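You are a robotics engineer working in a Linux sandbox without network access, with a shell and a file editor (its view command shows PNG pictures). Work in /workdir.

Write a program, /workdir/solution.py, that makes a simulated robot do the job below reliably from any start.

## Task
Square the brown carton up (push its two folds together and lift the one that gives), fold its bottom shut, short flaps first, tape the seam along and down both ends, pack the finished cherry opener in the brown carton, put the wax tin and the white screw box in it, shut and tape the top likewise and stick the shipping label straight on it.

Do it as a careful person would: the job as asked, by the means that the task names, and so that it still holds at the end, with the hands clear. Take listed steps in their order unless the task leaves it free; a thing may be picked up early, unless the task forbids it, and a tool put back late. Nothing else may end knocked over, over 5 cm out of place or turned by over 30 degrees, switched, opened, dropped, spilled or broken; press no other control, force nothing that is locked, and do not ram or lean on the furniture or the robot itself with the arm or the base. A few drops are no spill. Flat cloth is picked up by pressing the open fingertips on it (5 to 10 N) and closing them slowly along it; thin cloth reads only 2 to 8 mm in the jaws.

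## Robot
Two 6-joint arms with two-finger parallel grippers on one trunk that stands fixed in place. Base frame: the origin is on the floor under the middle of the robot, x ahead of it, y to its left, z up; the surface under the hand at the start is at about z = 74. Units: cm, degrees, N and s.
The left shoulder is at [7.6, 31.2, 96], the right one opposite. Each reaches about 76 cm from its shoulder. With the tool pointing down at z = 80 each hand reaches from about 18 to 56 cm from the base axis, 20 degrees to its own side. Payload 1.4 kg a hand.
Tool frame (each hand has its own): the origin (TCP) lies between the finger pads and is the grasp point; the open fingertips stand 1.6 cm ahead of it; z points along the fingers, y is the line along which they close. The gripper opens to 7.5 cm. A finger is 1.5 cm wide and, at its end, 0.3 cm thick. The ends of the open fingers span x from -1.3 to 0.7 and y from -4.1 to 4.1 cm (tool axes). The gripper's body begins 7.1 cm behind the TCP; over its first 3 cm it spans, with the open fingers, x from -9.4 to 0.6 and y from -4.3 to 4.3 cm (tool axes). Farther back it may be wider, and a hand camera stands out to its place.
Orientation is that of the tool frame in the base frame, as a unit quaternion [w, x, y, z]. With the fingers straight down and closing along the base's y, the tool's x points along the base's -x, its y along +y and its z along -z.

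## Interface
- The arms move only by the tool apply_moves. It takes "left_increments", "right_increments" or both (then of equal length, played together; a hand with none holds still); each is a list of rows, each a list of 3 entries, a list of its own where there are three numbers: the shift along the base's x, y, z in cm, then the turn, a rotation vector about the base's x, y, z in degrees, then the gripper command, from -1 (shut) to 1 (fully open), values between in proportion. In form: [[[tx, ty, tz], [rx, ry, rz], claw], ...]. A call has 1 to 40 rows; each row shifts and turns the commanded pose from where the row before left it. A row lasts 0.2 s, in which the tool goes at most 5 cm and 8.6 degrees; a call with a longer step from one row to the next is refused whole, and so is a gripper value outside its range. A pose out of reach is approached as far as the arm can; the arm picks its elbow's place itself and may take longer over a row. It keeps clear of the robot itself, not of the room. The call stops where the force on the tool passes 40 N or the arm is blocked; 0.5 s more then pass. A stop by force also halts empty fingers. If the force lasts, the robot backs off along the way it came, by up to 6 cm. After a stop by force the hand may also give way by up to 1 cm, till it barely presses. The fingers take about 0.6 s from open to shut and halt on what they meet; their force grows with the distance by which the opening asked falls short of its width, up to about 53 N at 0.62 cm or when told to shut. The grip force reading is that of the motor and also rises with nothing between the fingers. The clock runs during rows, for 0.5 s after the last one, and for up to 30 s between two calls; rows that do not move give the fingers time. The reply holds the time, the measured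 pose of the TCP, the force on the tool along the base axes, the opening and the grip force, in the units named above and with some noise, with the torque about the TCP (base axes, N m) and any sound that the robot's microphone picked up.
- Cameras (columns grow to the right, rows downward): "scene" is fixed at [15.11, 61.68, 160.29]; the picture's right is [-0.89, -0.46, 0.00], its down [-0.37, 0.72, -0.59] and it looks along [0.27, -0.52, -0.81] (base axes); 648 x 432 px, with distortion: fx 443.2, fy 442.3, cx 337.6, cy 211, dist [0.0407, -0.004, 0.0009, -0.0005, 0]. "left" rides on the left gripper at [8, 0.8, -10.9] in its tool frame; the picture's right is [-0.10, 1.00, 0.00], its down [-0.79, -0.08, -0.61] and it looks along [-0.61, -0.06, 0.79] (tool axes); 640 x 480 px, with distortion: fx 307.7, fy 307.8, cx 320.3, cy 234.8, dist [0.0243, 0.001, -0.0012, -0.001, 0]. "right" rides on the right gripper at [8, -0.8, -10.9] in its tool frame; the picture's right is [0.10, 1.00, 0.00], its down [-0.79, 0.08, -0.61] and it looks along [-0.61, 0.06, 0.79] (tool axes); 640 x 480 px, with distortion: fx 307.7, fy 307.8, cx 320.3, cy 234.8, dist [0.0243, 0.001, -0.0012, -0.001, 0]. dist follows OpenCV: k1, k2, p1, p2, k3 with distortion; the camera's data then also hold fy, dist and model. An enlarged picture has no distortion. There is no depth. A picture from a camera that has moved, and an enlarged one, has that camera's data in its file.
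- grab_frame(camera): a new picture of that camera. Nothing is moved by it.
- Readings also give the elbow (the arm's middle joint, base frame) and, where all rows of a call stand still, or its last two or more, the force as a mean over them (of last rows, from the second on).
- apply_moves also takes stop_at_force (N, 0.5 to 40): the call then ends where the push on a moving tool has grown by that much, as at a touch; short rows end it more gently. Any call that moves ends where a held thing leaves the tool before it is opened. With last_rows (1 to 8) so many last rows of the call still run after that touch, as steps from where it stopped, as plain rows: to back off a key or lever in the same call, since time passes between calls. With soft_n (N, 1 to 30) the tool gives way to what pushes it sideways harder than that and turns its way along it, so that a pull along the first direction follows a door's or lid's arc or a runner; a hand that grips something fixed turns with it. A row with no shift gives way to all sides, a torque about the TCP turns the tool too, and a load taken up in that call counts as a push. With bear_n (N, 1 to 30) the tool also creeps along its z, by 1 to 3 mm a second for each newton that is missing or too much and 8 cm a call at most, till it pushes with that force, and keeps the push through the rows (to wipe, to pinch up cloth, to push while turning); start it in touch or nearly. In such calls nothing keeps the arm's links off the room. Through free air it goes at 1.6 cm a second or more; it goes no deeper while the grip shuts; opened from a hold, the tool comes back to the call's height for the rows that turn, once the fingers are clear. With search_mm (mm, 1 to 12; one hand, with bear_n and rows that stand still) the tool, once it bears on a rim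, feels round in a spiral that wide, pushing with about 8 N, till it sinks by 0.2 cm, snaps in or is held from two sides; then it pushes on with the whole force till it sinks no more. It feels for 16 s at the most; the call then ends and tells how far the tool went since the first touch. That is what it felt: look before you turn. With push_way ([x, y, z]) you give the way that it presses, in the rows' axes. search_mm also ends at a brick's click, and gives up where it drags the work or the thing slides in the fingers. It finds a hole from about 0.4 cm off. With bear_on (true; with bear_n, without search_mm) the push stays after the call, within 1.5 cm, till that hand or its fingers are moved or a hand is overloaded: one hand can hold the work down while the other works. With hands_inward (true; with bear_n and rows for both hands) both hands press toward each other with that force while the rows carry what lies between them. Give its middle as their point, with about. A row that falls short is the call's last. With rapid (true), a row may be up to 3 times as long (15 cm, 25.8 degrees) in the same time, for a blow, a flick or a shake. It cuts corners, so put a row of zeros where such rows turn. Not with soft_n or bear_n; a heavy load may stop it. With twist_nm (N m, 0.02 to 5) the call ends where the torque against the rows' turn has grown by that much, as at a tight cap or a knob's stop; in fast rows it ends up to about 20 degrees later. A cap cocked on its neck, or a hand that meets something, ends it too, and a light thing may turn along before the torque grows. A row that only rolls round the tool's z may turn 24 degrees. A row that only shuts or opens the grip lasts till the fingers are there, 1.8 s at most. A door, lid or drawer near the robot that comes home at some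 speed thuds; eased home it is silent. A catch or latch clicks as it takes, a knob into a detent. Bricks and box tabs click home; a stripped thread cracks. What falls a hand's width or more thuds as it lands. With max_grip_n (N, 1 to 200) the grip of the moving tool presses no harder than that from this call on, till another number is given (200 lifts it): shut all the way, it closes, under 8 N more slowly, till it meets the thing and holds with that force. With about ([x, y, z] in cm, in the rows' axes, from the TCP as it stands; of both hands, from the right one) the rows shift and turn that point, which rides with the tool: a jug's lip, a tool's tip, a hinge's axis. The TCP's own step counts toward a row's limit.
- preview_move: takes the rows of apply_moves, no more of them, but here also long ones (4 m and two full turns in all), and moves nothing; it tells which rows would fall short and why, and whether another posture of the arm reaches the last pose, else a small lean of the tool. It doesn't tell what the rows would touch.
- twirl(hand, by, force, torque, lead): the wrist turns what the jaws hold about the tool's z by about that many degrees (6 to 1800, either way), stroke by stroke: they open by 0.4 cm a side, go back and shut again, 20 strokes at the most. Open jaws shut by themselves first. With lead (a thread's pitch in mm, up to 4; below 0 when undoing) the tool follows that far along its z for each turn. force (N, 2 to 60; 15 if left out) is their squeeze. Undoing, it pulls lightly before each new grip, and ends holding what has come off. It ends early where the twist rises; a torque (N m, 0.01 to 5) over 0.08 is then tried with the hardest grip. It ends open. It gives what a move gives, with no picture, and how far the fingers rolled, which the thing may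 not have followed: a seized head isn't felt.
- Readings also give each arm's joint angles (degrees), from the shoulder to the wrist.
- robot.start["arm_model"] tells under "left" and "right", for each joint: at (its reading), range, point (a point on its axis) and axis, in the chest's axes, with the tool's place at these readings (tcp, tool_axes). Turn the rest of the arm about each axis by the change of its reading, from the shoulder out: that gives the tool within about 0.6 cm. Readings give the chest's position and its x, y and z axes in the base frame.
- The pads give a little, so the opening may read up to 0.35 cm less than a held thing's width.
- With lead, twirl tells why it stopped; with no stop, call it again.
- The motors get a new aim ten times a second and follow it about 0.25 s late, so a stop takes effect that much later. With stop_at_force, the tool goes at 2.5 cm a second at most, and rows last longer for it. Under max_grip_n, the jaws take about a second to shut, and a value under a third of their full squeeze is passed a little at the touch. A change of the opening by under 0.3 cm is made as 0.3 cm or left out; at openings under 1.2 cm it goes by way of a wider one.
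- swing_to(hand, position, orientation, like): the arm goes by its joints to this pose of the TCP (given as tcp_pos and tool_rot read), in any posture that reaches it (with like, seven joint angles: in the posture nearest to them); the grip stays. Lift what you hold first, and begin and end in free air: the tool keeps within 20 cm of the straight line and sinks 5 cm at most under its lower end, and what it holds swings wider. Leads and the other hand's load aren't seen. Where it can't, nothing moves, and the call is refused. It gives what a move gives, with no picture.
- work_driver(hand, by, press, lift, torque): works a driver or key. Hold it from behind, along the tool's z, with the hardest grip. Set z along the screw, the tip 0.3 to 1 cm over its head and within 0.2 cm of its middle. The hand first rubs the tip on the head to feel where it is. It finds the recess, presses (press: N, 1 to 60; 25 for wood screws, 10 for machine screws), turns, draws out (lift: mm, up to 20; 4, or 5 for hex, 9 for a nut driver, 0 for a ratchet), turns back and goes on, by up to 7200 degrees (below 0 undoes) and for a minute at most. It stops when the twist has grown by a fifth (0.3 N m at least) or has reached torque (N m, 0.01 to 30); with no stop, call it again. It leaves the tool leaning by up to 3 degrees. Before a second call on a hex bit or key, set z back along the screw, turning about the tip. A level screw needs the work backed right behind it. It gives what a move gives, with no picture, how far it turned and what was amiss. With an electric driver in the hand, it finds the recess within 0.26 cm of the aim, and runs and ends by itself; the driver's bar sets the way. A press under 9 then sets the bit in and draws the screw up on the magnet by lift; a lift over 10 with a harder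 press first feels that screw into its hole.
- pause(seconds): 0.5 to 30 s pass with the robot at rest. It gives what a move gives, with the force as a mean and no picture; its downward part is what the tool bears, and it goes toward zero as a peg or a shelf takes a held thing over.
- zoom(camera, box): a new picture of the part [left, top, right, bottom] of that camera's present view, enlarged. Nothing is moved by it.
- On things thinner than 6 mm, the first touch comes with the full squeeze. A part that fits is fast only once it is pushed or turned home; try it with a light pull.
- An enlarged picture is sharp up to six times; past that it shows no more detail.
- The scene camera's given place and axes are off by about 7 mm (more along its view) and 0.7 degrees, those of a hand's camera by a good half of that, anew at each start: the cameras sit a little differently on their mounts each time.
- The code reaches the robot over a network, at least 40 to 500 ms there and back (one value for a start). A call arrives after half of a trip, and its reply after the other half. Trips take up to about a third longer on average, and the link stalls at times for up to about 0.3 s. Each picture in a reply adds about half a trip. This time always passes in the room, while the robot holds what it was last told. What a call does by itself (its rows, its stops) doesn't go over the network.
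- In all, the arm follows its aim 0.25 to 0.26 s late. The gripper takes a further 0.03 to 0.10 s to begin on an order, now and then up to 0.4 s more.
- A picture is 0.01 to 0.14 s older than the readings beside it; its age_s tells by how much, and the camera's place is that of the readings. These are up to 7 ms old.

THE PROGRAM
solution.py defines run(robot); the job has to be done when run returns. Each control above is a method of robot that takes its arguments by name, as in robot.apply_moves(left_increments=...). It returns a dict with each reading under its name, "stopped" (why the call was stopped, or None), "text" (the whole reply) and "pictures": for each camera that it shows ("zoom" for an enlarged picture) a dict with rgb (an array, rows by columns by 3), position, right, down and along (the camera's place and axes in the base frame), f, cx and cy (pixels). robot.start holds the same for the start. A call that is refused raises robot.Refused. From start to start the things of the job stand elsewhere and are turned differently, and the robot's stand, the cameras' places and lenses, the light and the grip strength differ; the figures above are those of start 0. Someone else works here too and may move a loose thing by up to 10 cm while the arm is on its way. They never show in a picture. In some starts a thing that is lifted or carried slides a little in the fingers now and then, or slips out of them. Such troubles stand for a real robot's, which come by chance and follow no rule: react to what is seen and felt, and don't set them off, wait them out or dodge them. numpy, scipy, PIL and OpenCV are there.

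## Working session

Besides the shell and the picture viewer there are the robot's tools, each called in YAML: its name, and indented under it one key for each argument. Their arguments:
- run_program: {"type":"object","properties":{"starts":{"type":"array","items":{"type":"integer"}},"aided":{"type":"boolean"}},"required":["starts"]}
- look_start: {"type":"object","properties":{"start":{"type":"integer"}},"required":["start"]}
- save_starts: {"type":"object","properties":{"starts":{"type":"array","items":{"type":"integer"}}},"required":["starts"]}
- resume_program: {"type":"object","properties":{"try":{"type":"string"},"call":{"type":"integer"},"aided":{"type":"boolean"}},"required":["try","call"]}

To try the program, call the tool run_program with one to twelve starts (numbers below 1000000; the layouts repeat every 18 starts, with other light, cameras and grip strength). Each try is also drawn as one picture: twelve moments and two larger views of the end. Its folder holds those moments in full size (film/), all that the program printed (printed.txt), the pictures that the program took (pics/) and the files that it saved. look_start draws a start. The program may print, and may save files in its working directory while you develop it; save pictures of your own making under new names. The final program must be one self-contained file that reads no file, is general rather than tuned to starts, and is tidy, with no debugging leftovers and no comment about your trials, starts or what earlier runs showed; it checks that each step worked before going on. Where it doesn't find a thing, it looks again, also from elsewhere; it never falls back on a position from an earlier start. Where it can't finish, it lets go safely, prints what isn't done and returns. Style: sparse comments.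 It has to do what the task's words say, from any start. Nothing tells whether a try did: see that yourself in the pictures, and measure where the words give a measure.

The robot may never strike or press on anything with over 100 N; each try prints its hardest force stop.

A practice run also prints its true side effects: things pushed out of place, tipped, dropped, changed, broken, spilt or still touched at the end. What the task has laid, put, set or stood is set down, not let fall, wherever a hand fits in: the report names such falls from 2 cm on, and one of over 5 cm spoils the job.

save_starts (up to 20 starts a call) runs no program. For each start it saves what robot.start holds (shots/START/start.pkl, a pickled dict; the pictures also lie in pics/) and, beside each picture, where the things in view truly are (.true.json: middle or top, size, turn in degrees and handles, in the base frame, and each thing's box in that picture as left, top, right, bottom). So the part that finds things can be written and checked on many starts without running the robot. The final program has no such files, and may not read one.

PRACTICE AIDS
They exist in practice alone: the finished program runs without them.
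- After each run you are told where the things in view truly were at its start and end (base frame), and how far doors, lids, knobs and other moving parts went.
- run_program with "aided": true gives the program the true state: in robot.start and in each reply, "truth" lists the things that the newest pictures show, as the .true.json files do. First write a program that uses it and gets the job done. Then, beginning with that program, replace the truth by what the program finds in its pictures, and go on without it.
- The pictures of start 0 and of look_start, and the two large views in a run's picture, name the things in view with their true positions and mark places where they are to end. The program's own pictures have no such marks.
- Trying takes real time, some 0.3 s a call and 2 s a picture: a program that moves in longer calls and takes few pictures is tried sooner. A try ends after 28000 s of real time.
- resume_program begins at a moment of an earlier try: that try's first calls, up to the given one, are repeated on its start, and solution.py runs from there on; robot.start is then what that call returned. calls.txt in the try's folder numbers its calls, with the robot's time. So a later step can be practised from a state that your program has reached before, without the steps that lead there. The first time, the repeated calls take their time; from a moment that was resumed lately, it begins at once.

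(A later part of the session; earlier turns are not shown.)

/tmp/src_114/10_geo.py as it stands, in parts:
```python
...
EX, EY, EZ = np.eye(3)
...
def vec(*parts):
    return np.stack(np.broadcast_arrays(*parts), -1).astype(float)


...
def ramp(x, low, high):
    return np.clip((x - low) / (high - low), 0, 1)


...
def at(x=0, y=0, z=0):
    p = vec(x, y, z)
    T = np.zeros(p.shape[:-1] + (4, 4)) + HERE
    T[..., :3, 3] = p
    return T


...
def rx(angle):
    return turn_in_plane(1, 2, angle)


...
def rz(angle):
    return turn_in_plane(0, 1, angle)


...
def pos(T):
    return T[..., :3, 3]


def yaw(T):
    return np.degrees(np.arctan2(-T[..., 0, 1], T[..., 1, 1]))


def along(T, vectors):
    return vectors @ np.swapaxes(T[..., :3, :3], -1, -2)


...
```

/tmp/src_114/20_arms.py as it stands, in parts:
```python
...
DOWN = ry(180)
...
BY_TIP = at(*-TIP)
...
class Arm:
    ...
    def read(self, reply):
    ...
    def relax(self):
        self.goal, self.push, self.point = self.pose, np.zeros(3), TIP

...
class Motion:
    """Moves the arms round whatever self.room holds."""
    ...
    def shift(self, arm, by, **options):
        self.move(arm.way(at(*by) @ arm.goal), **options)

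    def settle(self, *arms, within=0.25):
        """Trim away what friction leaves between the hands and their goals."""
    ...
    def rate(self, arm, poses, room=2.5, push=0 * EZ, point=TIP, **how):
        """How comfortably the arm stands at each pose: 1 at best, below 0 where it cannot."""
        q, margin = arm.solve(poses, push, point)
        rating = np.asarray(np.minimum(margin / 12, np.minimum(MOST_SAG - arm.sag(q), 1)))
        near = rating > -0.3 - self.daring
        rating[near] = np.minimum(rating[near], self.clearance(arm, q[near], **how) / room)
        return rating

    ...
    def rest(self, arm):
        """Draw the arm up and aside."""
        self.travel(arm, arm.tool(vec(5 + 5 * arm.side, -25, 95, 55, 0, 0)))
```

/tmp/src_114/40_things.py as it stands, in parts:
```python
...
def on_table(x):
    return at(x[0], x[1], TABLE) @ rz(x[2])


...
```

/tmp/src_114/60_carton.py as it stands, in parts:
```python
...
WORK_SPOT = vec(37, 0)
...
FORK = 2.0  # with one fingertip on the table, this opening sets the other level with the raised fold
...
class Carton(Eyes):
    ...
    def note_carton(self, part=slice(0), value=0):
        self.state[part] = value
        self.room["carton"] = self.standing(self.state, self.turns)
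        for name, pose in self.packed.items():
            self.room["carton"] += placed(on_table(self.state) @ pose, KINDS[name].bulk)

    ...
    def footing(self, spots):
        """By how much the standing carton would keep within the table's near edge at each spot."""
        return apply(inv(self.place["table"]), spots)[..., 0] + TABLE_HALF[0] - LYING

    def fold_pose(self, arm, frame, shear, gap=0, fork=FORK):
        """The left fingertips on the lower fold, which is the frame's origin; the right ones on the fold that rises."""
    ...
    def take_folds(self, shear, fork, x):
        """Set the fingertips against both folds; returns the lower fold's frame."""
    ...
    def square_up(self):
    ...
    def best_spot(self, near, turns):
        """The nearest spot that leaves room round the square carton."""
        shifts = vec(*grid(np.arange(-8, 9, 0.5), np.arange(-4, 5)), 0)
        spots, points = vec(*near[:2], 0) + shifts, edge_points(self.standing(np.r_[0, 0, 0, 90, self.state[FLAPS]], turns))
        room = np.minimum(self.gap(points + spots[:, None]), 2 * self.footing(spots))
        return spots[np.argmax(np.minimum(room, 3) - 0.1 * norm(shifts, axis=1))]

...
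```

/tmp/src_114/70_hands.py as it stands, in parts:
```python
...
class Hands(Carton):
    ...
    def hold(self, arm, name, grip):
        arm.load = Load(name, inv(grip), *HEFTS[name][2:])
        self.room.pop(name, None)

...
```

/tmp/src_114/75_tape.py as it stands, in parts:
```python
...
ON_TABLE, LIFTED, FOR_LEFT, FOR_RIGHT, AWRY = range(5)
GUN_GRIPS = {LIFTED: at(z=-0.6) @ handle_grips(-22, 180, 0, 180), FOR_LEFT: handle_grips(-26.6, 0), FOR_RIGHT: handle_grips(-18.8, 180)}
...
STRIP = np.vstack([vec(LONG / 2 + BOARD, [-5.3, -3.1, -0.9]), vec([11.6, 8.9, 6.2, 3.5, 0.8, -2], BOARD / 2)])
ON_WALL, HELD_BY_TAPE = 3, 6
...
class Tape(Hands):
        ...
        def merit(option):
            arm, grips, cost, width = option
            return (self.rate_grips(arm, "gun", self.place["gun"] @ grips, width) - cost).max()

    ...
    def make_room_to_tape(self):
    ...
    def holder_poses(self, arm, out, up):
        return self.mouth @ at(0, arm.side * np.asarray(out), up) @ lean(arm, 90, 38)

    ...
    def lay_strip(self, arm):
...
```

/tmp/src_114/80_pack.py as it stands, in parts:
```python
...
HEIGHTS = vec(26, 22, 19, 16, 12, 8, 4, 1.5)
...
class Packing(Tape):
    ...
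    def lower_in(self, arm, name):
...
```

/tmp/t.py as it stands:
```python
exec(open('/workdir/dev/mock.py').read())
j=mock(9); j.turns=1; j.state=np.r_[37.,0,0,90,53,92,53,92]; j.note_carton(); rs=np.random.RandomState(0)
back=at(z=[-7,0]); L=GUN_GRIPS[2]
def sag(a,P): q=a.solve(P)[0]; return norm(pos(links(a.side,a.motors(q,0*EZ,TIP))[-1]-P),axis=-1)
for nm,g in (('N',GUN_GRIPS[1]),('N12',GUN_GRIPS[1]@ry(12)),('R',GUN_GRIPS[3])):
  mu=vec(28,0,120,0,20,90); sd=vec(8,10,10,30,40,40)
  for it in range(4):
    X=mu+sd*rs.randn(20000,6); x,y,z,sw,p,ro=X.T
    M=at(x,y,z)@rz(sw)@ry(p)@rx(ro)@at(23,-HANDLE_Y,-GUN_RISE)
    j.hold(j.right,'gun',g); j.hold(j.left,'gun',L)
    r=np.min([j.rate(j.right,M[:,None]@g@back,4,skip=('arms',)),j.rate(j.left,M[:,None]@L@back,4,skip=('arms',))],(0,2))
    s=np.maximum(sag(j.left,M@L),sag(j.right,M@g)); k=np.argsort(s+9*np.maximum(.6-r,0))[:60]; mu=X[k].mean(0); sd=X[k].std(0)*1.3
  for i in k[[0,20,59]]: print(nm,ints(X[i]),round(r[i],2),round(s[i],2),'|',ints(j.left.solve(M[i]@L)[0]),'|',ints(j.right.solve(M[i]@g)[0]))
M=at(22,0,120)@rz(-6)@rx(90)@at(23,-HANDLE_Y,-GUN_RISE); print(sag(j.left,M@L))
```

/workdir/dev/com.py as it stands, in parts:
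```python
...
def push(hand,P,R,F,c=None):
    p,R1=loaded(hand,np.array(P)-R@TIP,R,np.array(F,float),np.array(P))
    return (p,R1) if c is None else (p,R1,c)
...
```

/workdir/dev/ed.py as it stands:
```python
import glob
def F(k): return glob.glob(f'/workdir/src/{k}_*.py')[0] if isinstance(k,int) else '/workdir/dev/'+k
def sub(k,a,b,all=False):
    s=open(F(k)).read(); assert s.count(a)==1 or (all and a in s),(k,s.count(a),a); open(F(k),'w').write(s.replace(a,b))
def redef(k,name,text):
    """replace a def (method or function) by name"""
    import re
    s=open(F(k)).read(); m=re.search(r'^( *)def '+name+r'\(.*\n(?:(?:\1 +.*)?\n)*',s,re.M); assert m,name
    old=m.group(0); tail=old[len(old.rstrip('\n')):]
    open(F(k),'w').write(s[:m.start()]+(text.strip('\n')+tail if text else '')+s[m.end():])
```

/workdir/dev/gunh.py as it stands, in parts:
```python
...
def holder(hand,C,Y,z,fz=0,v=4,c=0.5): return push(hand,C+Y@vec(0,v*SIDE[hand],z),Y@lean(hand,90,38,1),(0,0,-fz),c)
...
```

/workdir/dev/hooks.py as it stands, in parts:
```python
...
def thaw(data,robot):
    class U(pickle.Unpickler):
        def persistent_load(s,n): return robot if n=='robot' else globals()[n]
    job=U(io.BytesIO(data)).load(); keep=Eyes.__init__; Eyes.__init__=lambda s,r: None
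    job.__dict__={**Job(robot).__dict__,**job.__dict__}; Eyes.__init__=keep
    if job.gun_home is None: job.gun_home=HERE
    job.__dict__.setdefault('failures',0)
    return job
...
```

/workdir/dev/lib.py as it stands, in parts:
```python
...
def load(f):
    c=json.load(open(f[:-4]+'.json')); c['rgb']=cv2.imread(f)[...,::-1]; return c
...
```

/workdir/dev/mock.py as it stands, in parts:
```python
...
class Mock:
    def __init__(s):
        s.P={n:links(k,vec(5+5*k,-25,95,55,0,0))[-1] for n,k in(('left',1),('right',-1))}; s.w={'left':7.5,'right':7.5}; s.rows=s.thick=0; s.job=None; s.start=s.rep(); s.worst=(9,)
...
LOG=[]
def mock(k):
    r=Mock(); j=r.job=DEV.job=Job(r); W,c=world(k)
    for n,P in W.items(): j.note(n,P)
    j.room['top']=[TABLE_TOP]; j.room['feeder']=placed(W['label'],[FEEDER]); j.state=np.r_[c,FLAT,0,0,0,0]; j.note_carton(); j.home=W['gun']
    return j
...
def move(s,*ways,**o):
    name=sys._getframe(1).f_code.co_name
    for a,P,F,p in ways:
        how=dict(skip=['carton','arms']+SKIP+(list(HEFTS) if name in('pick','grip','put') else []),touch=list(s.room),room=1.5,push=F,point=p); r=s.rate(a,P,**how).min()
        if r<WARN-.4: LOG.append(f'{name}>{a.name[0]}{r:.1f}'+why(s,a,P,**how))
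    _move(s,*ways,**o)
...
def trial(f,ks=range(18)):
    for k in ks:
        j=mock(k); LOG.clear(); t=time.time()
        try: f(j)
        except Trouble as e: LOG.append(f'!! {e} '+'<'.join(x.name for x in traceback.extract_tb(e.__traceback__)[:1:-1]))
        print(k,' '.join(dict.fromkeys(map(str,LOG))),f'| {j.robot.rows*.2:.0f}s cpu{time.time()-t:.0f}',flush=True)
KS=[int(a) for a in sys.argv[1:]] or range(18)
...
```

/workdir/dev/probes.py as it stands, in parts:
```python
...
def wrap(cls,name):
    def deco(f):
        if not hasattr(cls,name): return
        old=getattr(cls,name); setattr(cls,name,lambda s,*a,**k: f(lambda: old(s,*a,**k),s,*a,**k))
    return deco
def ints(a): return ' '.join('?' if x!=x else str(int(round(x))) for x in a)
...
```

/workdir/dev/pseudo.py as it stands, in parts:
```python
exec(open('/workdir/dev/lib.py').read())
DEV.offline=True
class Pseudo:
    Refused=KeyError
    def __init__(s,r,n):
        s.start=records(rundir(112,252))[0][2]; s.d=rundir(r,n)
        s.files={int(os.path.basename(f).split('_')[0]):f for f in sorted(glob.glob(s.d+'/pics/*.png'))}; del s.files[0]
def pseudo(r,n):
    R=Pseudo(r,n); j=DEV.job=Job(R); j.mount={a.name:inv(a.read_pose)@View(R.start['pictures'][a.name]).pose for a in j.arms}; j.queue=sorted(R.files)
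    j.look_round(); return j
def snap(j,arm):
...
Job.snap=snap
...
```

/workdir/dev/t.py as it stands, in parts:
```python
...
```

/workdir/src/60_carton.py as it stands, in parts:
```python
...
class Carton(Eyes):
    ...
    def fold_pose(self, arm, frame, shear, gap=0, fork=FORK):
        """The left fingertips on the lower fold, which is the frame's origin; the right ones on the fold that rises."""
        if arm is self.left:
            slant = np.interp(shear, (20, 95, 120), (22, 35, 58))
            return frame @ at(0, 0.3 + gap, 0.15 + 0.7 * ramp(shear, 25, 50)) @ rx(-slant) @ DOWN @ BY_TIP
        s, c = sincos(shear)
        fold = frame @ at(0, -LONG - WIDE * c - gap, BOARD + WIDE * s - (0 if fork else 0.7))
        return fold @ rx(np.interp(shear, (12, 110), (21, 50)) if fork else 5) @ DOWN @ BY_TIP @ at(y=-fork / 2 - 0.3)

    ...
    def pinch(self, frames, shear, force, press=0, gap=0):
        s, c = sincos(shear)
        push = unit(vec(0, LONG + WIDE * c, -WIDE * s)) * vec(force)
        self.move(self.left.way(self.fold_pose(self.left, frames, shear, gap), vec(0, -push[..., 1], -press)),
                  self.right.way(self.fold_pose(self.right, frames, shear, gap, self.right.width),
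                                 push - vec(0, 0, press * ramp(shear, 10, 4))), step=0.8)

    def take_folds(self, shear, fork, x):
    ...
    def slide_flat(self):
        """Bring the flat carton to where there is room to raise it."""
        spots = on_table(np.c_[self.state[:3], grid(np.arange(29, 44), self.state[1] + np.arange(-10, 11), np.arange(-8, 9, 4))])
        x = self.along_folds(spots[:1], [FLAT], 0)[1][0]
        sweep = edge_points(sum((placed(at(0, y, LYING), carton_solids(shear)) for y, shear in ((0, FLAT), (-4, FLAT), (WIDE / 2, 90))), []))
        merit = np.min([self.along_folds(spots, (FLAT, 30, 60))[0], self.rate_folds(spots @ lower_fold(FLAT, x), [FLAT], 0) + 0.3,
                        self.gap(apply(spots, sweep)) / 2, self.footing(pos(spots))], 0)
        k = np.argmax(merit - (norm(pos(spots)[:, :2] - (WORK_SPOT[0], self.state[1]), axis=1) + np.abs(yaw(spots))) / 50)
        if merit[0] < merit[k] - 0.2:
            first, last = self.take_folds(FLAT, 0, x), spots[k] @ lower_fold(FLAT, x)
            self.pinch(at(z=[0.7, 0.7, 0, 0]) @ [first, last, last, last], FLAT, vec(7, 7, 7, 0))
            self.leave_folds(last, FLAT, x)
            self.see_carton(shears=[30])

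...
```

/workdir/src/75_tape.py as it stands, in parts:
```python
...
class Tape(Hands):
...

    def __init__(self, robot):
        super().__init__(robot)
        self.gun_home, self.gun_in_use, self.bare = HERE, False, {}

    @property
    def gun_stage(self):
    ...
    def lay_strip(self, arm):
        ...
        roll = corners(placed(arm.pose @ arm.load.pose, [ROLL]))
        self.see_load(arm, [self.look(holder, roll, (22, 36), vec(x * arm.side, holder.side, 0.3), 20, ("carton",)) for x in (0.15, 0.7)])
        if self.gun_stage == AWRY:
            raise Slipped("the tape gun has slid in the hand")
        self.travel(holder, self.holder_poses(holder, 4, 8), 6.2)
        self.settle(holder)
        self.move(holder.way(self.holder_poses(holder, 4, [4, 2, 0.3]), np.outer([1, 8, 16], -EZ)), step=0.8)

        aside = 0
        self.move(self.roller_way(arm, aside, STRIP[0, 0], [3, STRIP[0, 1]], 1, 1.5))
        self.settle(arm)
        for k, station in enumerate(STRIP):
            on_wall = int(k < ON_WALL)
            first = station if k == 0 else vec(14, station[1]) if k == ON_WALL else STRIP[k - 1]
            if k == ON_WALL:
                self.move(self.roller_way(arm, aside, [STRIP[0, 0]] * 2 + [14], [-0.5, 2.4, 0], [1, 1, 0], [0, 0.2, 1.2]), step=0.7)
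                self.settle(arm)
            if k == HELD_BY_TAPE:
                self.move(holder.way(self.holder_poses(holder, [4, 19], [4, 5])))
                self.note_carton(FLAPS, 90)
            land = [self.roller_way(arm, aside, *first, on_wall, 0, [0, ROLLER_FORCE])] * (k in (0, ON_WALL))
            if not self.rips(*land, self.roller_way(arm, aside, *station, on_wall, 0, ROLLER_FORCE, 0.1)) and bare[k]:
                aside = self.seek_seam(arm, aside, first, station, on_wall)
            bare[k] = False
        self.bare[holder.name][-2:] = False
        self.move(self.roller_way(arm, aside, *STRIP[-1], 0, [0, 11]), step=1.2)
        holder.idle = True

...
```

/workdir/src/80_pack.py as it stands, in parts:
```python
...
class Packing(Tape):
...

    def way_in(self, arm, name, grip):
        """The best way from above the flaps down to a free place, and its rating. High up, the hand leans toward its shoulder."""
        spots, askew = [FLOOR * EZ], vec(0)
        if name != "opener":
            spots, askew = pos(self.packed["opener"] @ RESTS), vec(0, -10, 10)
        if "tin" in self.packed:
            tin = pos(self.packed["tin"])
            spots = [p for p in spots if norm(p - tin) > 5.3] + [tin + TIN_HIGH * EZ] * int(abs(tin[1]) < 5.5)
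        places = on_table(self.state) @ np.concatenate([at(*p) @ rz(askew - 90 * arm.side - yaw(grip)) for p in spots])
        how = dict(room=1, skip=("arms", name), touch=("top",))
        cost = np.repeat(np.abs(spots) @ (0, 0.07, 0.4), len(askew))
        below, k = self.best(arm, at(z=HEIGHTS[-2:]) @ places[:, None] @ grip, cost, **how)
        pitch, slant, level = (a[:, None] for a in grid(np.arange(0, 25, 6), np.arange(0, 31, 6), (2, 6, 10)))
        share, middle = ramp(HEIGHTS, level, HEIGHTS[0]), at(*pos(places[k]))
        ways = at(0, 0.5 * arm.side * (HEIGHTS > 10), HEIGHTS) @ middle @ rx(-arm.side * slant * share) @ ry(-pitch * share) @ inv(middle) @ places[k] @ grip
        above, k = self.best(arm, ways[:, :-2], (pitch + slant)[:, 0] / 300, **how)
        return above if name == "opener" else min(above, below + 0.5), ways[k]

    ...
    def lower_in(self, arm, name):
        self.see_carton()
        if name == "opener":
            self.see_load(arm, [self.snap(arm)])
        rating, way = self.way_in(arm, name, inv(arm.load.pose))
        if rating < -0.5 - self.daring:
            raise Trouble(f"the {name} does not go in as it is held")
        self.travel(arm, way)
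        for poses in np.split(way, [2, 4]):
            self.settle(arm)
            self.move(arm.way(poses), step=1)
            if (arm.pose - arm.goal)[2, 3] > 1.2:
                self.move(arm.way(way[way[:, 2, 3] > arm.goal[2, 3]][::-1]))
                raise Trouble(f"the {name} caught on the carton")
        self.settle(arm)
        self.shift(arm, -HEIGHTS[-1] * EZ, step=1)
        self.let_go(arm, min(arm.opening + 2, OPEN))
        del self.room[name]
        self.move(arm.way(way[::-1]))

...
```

View /workdir/dev/m.png

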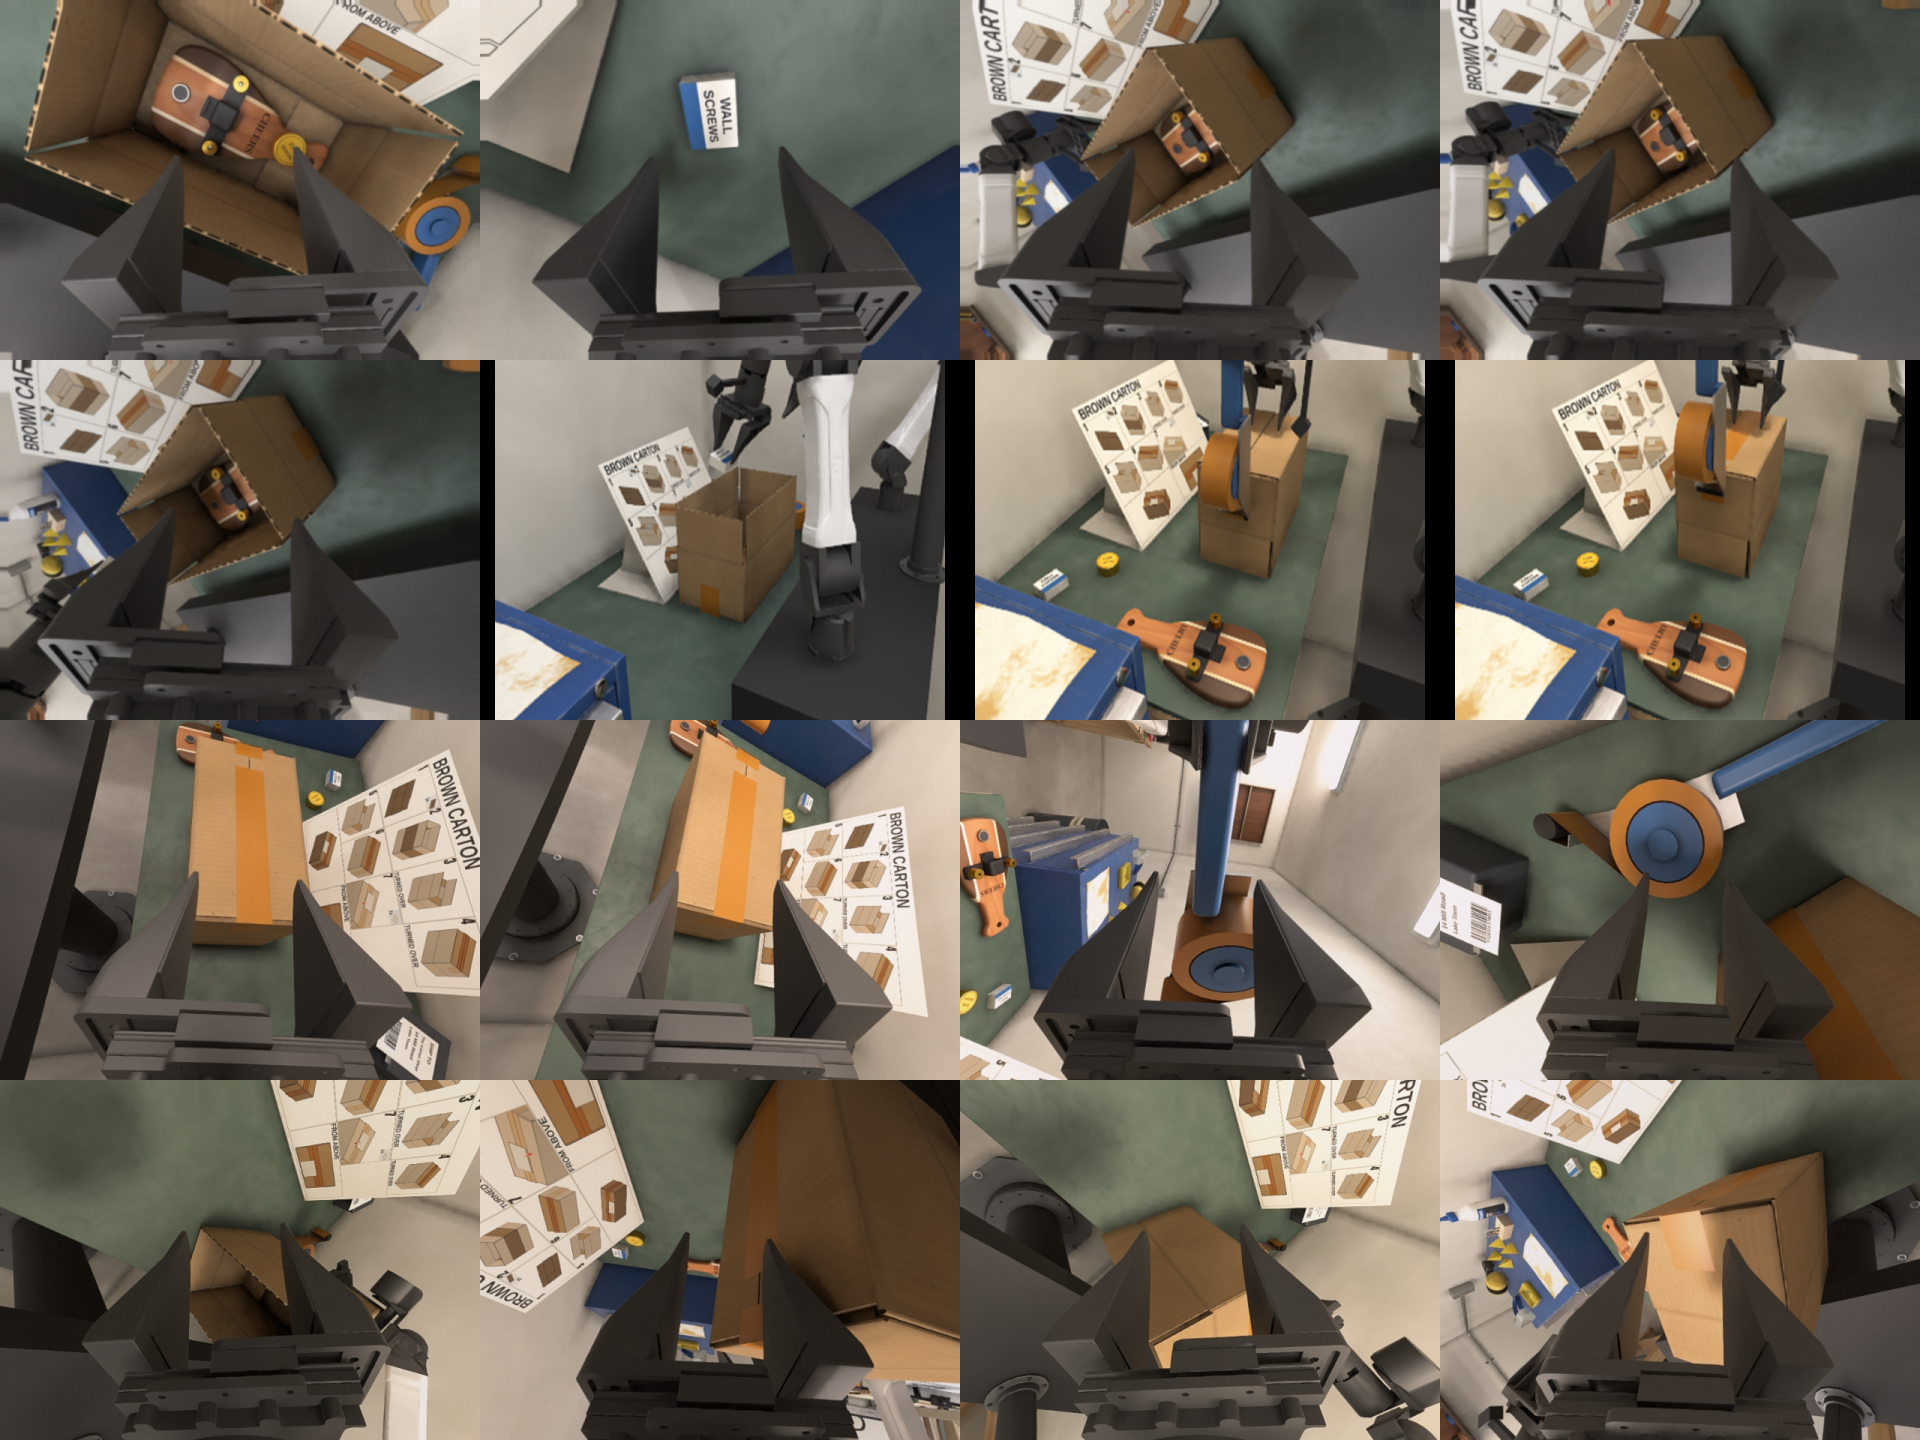

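```bash
cd /workdir; grep -h "packed.*yaw" runs/*/printed.txt | grep -E "\] -?90 " | tail -14 | cut -c1-120; grep -h -B2 -E "strip (left|right)" runs/109_*/printed.txt runs/112_*/printed.txt | grep -E "strip|snap" | sed -E 's/^#[0-9]+ //; s/ send.*//' | tr '\n' ' ' | sed 's/snap strip/\nS/g' | sort | uniq -c; grep -l -E "tape [T_]*T_+T+ |tape [T_]+ [T_]*T_+T" runs/*/printed.txt
```

```text
#380 packed [0. 0. 0.7] -90 [0.2 -0.6 2.8] yaw 90 tilt 0 age 0
#370 packed [0. 0. 0.7] -90 [0.1 -0.8 2.8] yaw 90 tilt 0 age 0
#400 packed [0. 0. 0.7] -90 [0.2 -1. 2.8] yaw 90 tilt 0 age 0
#374 packed [0. 0. 0.7] -90 [0.3 -1. 2.8] yaw 89 tilt 0 age 0
#385 packed [0. 0. 0.7] -90 [0.4 -1. 2.8] yaw 90 tilt 0 age 0
#377 packed [0. 0. 0.7] -90 [0.2 -0.9 2.8] yaw 92 tilt 0 age 0
#374 packed [0. 0. 0.7] -90 [-0.1 -0.8 2.8] yaw 92 tilt 0 age 0
#372 packed [0. 0. 0.7] -90 [0.3 -1. 2.8] yaw 90 tilt 0 age 0
#433 packed [0. 0. 0.7] -90 [0.1 -1.2 2.8] yaw 91 tilt 0 age 0
#404 packed [0. 0. 0.7] -90 [0.3 -1.2 2.8] yaw 92 tilt 0 age 0
#401 packed [0. 0. 0.7] -90 [0.1 -0.9 2.8] yaw 91 tilt 0 age 0
#410 packed [0. 0. 0.7] -90 [0. -0.9 2.8] yaw 89 tilt 0 age 0
#388 packed [0. 0. 0.7] -90 [0.3 -0.8 2.8] yaw 91 tilt 0 age 0
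#400 packed [0. 0. 0.7] -90 [-0.1 -0.6 2.8] yaw 92 tilt 0 age 0
      1 S left .....RRRRRRRR 
      1 S left R snap 
      1 S left R...R.R.RRRRRR 
      1 S left R..RRR.RRRRR 
      1 S left R..RRRRRRRR 
      3 S left R.RR.RRRRRR 
      2 S left R.RRR.RRRRR 
      1 S left R.RRR.RRRRR rip, snap, rip, rip 
      4 S left R.RRRRR.RRR 
      2 S left R.RRRRRRR.R 
      2 S left R.RRRRRRRR 
      1 S left R.RRRRRRRR strip right RRRRRRRRR 
      2 S left RRR.....RRRRR 
      1 S left RRR.R.RRRRR 
      1 S left RRR.RR.RRRR 
      2 S left RRRR.RR.RRR 
      2 S left RRRR.RRR.RR 
      2 S left RRRR.RRRRR 
      1 S left RRRR.RRRRR stopped in row 5 (right hand): the held thing left the tool; the comma thud strip right 
     13 S left RRRRRRRRR 
      1 S left RRRRRRRRR rip, 
      1 S right R..RRRRRRRR 
      2 S right R.RRR.RRRRR 
      5 S right R.RRRRRRRR 
      3 S right R.RRRRRRRR rip, snap, rip 
      1 S right RRRRRRRR. 
      1 S right RRRRRRRR. rip, snap 
     23 S right RRRRRRRRR 
      1 S right RRRRRRRRR rip, snap, rip 
      2 S right RRRRRRRRR rip, snap, rip, rip 
      2 S right RRRRRRRRR snap 
      1 S right RRRRRRRRR stopped in row 1 (left hand): the held thing left the tool; the comman 
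      1 rip, snap 
runs/083_start7/printed.txt
runs/112_start262/printed.txt
runs/113_start262/printed.txt
```

```bash
cd /workdir && cat > /tmp/e1.py <<'EOF'
exec(open('/workdir/dev/ed.py').read())
sub(60,'''        self.move(self.left.way(self.fold_pose(self.left, frames, shear, gap), vec(0, -push[..., 1], -press)),
                  self.right.way(self.fold_pose(self.right, frames, shear, gap, self.right.width),
                                 push - vec(0, 0, press * ramp(shear, 10, 4))), step=0.8)
''','''        pushes = vec(0, -push[..., 1], -press), push - vec(0, 0, press * ramp(shear, 10, 4))
        self.move(*[arm.way(self.fold_pose(arm, frames, shear, gap, self.right.width), along(frames, force[..., None, :]))
                    for arm, force in zip(self.arms, pushes)], step=0.8)
''')
sub(60,'''        if arm is self.left:
            slant = np.interp(shear, (20, 95, 120), (22, 35, 58))
            return frame @ at(0, 0.3 + gap, 0.15 + 0.7 * ramp(shear, 25, 50)) @ rx(-slant) @ DOWN @ BY_TIP
''','''        askew = rz(np.clip(yaw(frame), -16, 16) - yaw(frame))
        if arm is self.left:
            slant = np.interp(shear, (20, 95, 120), (22, 35, 58))
            return frame @ at(0, 0.3 + gap, 0.15 + 0.7 * ramp(shear, 25, 50)) @ askew @ rx(-slant) @ DOWN @ BY_TIP
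''')
sub(60,'return fold @ rx(','return fold @ askew @ rx(')
sub(60,'np.arange(-8, 9, 4))])','np.arange(-4, 9, 4))])')
sub(60,'''        if merit[0] < merit[k] - 0.2:
            first''','''        if merit[0] < merit[k] - 0.2:
            first''')
sub(60,'''self.footing(pos(spots))], 0)
''','''self.footing(pos(spots))], 0)
        merit[0] -= abs(self.state[2] - 2) > 9
''')
sub(75,'''        aside = 0
        self.move(self.roller_way''','''        aside, count = 0, len(STRIP) if bare[HELD_BY_TAPE:-1].any() else HELD_BY_TAPE  # a gap near the end is mended with the carton held
        leave = holder.way(self.holder_poses(holder, [4, 19], [4, 5]))
        self.move(self.roller_way''')
sub(75,'enumerate(STRIP):','enumerate(STRIP[:count]):')
sub(75,'''                self.move(holder.way(self.holder_poses(holder, [4, 19], [4, 5])))
''','''                self.move(leave)
''')
sub(75,'''*STRIP[-1], 0, [0, 11]), step=1.2)
''','''*STRIP[count - 1], 0, [0, 11]), step=1.2)
        if count == HELD_BY_TAPE:
            self.move(leave)
''')
sub(80,'''    def way_in(self''','''    def __init__(self, robot):
        super().__init__(robot)
        self.tried = []

    def way_in(self''')
sub(80,'''        cost = np.repeat(np.abs(spots) @ (0, 0.07, 0.4), len(askew))
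''','''        cost = np.repeat(np.abs(spots) @ (0, 0.07, 0.4) + sum(norm(spots - p, axis=1) < 1 for p in self.tried), len(askew))
''')
sub(80,'''        if rating < -0.5 - self.daring:
''','''        self.tried.append(pos(inv(on_table(self.state)) @ way[-1] @ arm.load.pose) - HEIGHTS[-1] * EZ)
        if rating < -0.5 - self.daring:
''')
sub(80,'''[2, 3] > 1.2:''','''[2, 3] > 0.8 + 0.4 * (1 if name == "opener" else len(self.tried)):''')
sub(80,'''        self.settle(arm)
        self.shift(arm, -HEIGHTS[-1] * EZ, step=1)
''','''        if (arm.pose - arm.goal)[2, 3] < 1.2:  # else it already rests on something
            self.settle(arm)
            self.shift(arm, -HEIGHTS[-1] * EZ, step=1)
        self.tried.clear()
''')
EOF
python3 /tmp/e1.py; cat > /tmp/p4.py <<'EOF'
exec(open('/workdir/dev/mock.py').read())
def get(n):
    r=Mock(); j=r.job=DEV.job=thaw(pickle.load(open(f'/tmp/j{n}.pkl','rb')),r); return j
j=get(278)
for i in range(5):
    r,way=j.way_in(j.left,'box',inv(j.left.load.pose)); j.tried.append(pos(inv(on_table(j.state)) @ way[-1] @ j.left.load.pose) - HEIGHTS[-1] * EZ); print(round(r,2),j.tried[-1])
j.tried=j.tried[:1]; j.left.relax(); j.lower_in(j.left,'box'); print(LOG,j.tried)
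@wrap(Job,'leave_folds')
def _(go,s,*a): F=[a.push for a in s.arms]; go(); LOG.append(ints(s.state[:4]))
for st in ([35,-6.6,-3.9],[36.1,-3.3,-9.9],[35.6,-3,-20],[35,-2.4,-31.3]):
    j=get(284); LOG.clear(); j.note_carton(slice(3),st)
    try: j.square_up()
    except Trouble as e: LOG.append(e)
    print(st,LOG)
j.note_carton(slice(4),(35,-3,-10,2)); j.take_folds(2,FORK,0); print([a.push for a in j.arms])
EOF
cat > /tmp/p5.py <<'EOF'
exec(open('/workdir/dev/mock.py').read())
@wrap(Job,'leave_folds')
def _(go,s,*a): go(); LOG.append('['+ints(s.state[:4])+']')
WARN=.2
def f(j):
    j.square_up()
    j.turns=1; j.state[3:]=90,90,95,90,95; j.note_carton(slice(3),j.best_spot(WORK_SPOT,1)); j.make_room_to_tape()
    for arm,stage in zip(j.arms,(FOR_LEFT,FOR_RIGHT)):
        for a in j.arms: a.load=None; j.rest(a)
        j.hold(arm,'gun',GUN_GRIPS[stage]); j.bare={n:np.arange(9)==3 for n in('left','right')}
        old=Motion.move
        def mv(s,*w,**o):
            old(s,*w,**o)
            if o.get('step')==1.2: LOG.append(f'lift {s.rate(arm,arm.goal[None])[0]:.1f}')
        Motion.move=mv
        try: j.lay_strip(arm)
        finally: Motion.move=old
trial(f,KS)
EOF
dev/py /tmp/p4.py 2>&1 | cut -c1-300; dev/both /tmp/p5.py | cut -c1-220
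```

```text
0.4 [-0.  -2.1  2.6]
0.4 [-0.  -2.1  2.6]
0.4 [-0.  -2.1  2.6]
0.4 [-0.  -2.1  2.6]
-0.0 [-0.   8.7  2.6]
['settle>l0.1(joint@0 q4)', 'settle>l0.1(joint@0 q4)', 'settle>l0.1(joint@0 q4)', 'lower_in>l0.1(joint@0 q4)', 'lower_in>l0.1(joint@7 q4)'] []
[35, -6.6, -3.9] ['35 -6 0 2', '35 -6 0 88']
[36.1, -3.3, -9.9] ['33 -5 0 2', '33 -5 0 88']
[35.6, -3, -20] ['43 -1 0 2', '43 -2 0 88']
[35, -2.4, -31.3] ['pinch>r-1.1(self@0)', 'pinch>r-0.5(self@0)', 'pinch>r-0.5(self@0)', '35 -5 0 2', '35 -6 0 88']
[array([-1.2, -6.9, -3. ]), array([ 1.2,  6.9, -3.1])]
0 [35 -12 0 2] [35 -12 0 88] lift 1.0 | 221s cpu5
1 [31 1 0 2] [31 -1 0 88] lift 1.0 | 200s cpu4
2 [36 -3 4 2] [35 -5 4 88] lift 0.8 lift 1.0 | 205s cpu4
3 [35 -10 0 2] [35 -11 0 88] lift 0.8 lift 1.0 | 233s cpu5
4 [42 -9 0 2] [42 -9 0 88] lift 0.8 lift 1.0 | 221s cpu4
5 [36 4 0 2] [36 -1 0 88] lift 0.8 lift 0.7 | 221s cpu5
6 [33 0 0 2] [33 -1 0 88] lift 0.8 lift 1.0 | 203s cpu4
7 [32 -2 0 2] [32 -5 0 88] lift 0.8 lift 1.0 | 202s cpu4
8 [32 1 0 2] [32 0 0 88] lift 0.9 lift 1.0 | 201s cpu4
9 [33 3 0 2] [33 0 0 88] lift 0.8 lift 0.7 | 221s cpu4
10 [37 -11 4 2] [36 -10 4 88] lift 1.0 | 224s cpu4
11 [35 -6 0 2] [35 -7 0 88] lift 0.8 lift 1.0 | 201s cpu4
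12 [42 1 0 2] [42 0 0 88] lift 0.8 lift 1.0 | 201s cpu4
13 [33 -12 0 2] [33 -13 0 88] lift 0.8 lift 1.0 | 219s cpu5
14 [32 -7 0 2] [32 -6 0 88] lift 0.8 lift 1.0 | 200s cpu4
15 [37 4 0 2] [37 0 0 88] lift 0.8 lift 0.7 | 220s cpu5
16 [41 2 0 2] [41 0 0 88] lift 0.8 lift 1.0 | 202s cpu4
17 [33 -7 0 2] [33 -9 0 88] lift 0.8 lift 1.0 | 200s cpu4
```

```bash
cd /workdir && (dev/py dev/t.py 8 > /tmp/a1 2>&1 & dev/py dev/t.py 5 > /tmp/a2 2>&1; wait); cut -c1-400 /tmp/a1 /tmp/a2; rm -rf /tmp/src_115; cp -r src /tmp/src_115; python3 dev/build.py final; cp solution.py /tmp/final_115.py; diff /tmp/final_114.py solution.py
```

```text
8 [1:32 0] carry0.1(opener@0)(self@0) [2:32 0]  [4:36 0] reach:r0.2(gun@1) [5:36 0] carry-0.1(joint@0 q4)(gun@10) [6:36 0] [7:36 0] [12:38 6] | 1375s cpu39
5 [1:36 -1] [2:37 0]  [4:37 0] [5:41 4] [6:37 3] [7:37 0] put:l0.2(top@2) [12:42 2] | 1429s cpu40
2196 lines
1165a1166
>         askew = rz(np.clip(yaw(frame), -16, 16) - yaw(frame))
1168c1169
<             return frame @ at(0, 0.3 + gap, 0.15 + 0.7 * ramp(shear, 25, 50)) @ rx(-slant) @ DOWN @ BY_TIP
---
>             return frame @ at(0, 0.3 + gap, 0.15 + 0.7 * ramp(shear, 25, 50)) @ askew @ rx(-slant) @ DOWN @ BY_TIP
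1171c1172
<         return fold @ rx(np.interp(shear, (12, 110), (21, 50)) if fork else 5) @ DOWN @ BY_TIP @ at(y=-fork / 2 - 0.3)
---
>         return fold @ askew @ rx(np.interp(shear, (12, 110), (21, 50)) if fork else 5) @ DOWN @ BY_TIP @ at(y=-fork / 2 - 0.3)
1186,1188c1187,1189
<         self.move(self.left.way(self.fold_pose(self.left, frames, shear, gap), vec(0, -push[..., 1], -press)),
<                   self.right.way(self.fold_pose(self.right, frames, shear, gap, self.right.width),
<                                  push - vec(0, 0, press * ramp(shear, 10, 4))), step=0.8)
---
>         pushes = vec(0, -push[..., 1], -press), push - vec(0, 0, press * ramp(shear, 10, 4))
>         self.move(*[arm.way(self.fold_pose(arm, frames, shear, gap, self.right.width), along(frames, force[..., None, :]))
>                     for arm, force in zip(self.arms, pushes)], step=0.8)
1219c1220
<         spots = on_table(np.c_[self.state[:3], grid(np.arange(29, 44), self.state[1] + np.arange(-10, 11), np.arange(-8, 9, 4))])
---
>         spots = on_table(np.c_[self.state[:3], grid(np.arange(29, 44), self.state[1] + np.arange(-10, 11), np.arange(-4, 9, 4))])
1223a1225
>         merit[0] -= abs(self.state[2] - 2) > 9
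1827c1829,1830
<         aside = 0
---
>         aside, count = 0, len(STRIP) if bare[HELD_BY_TAPE:-1].any() else HELD_BY_TAPE  # a gap near the end is mended with the carton held
>         leave = holder.way(self.holder_poses(holder, [4, 19], [4, 5]))
1830c1833
<         for k, station in enumerate(STRIP):
---
>         for k, station in enumerate(STRIP[:count]):
1837c1840
<                 self.move(holder.way(self.holder_poses(holder, [4, 19], [4, 5])))
---
>                 self.move(leave)
1844c1847,1849
<         self.move(self.roller_way(arm, aside, *STRIP[-1], 0, [0, 11]), step=1.2)
---
>         self.move(self.roller_way(arm, aside, *STRIP[count - 1], 0, [0, 11]), step=1.2)
>         if count == HELD_BY_TAPE:
>             self.move(leave)
1877a1883,1886
>     def __init__(self, robot):
>         super().__init__(robot)
>         self.tried = []
> 
1888c1897
<         cost = np.repeat(np.abs(spots) @ (0, 0.07, 0.4), len(askew))
---
>         cost = np.repeat(np.abs(spots) @ (0, 0.07, 0.4) + sum(norm(spots - p, axis=1) < 1 for p in self.tried), len(askew))
1970a1980
>         self.tried.append(pos(inv(on_table(self.state)) @ way[-1] @ arm.load.pose) - HEIGHTS[-1] * EZ)
1977c1987
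<             if (arm.pose - arm.goal)[2, 3] > 1.2:
---
>             if (arm.pose - arm.goal)[2, 3] > 0.8 + 0.4 * (1 if name == "opener" else len(self.tried)):
1980,1981c1990,1993
<         self.settle(arm)
<         self.shift(arm, -HEIGHTS[-1] * EZ, step=1)
---
>         if (arm.pose - arm.goal)[2, 3] < 1.2:  # else it already rests on something
>             self.settle(arm)
>             self.shift(arm, -HEIGHTS[-1] * EZ, step=1)
>         self.tried.clear()
```

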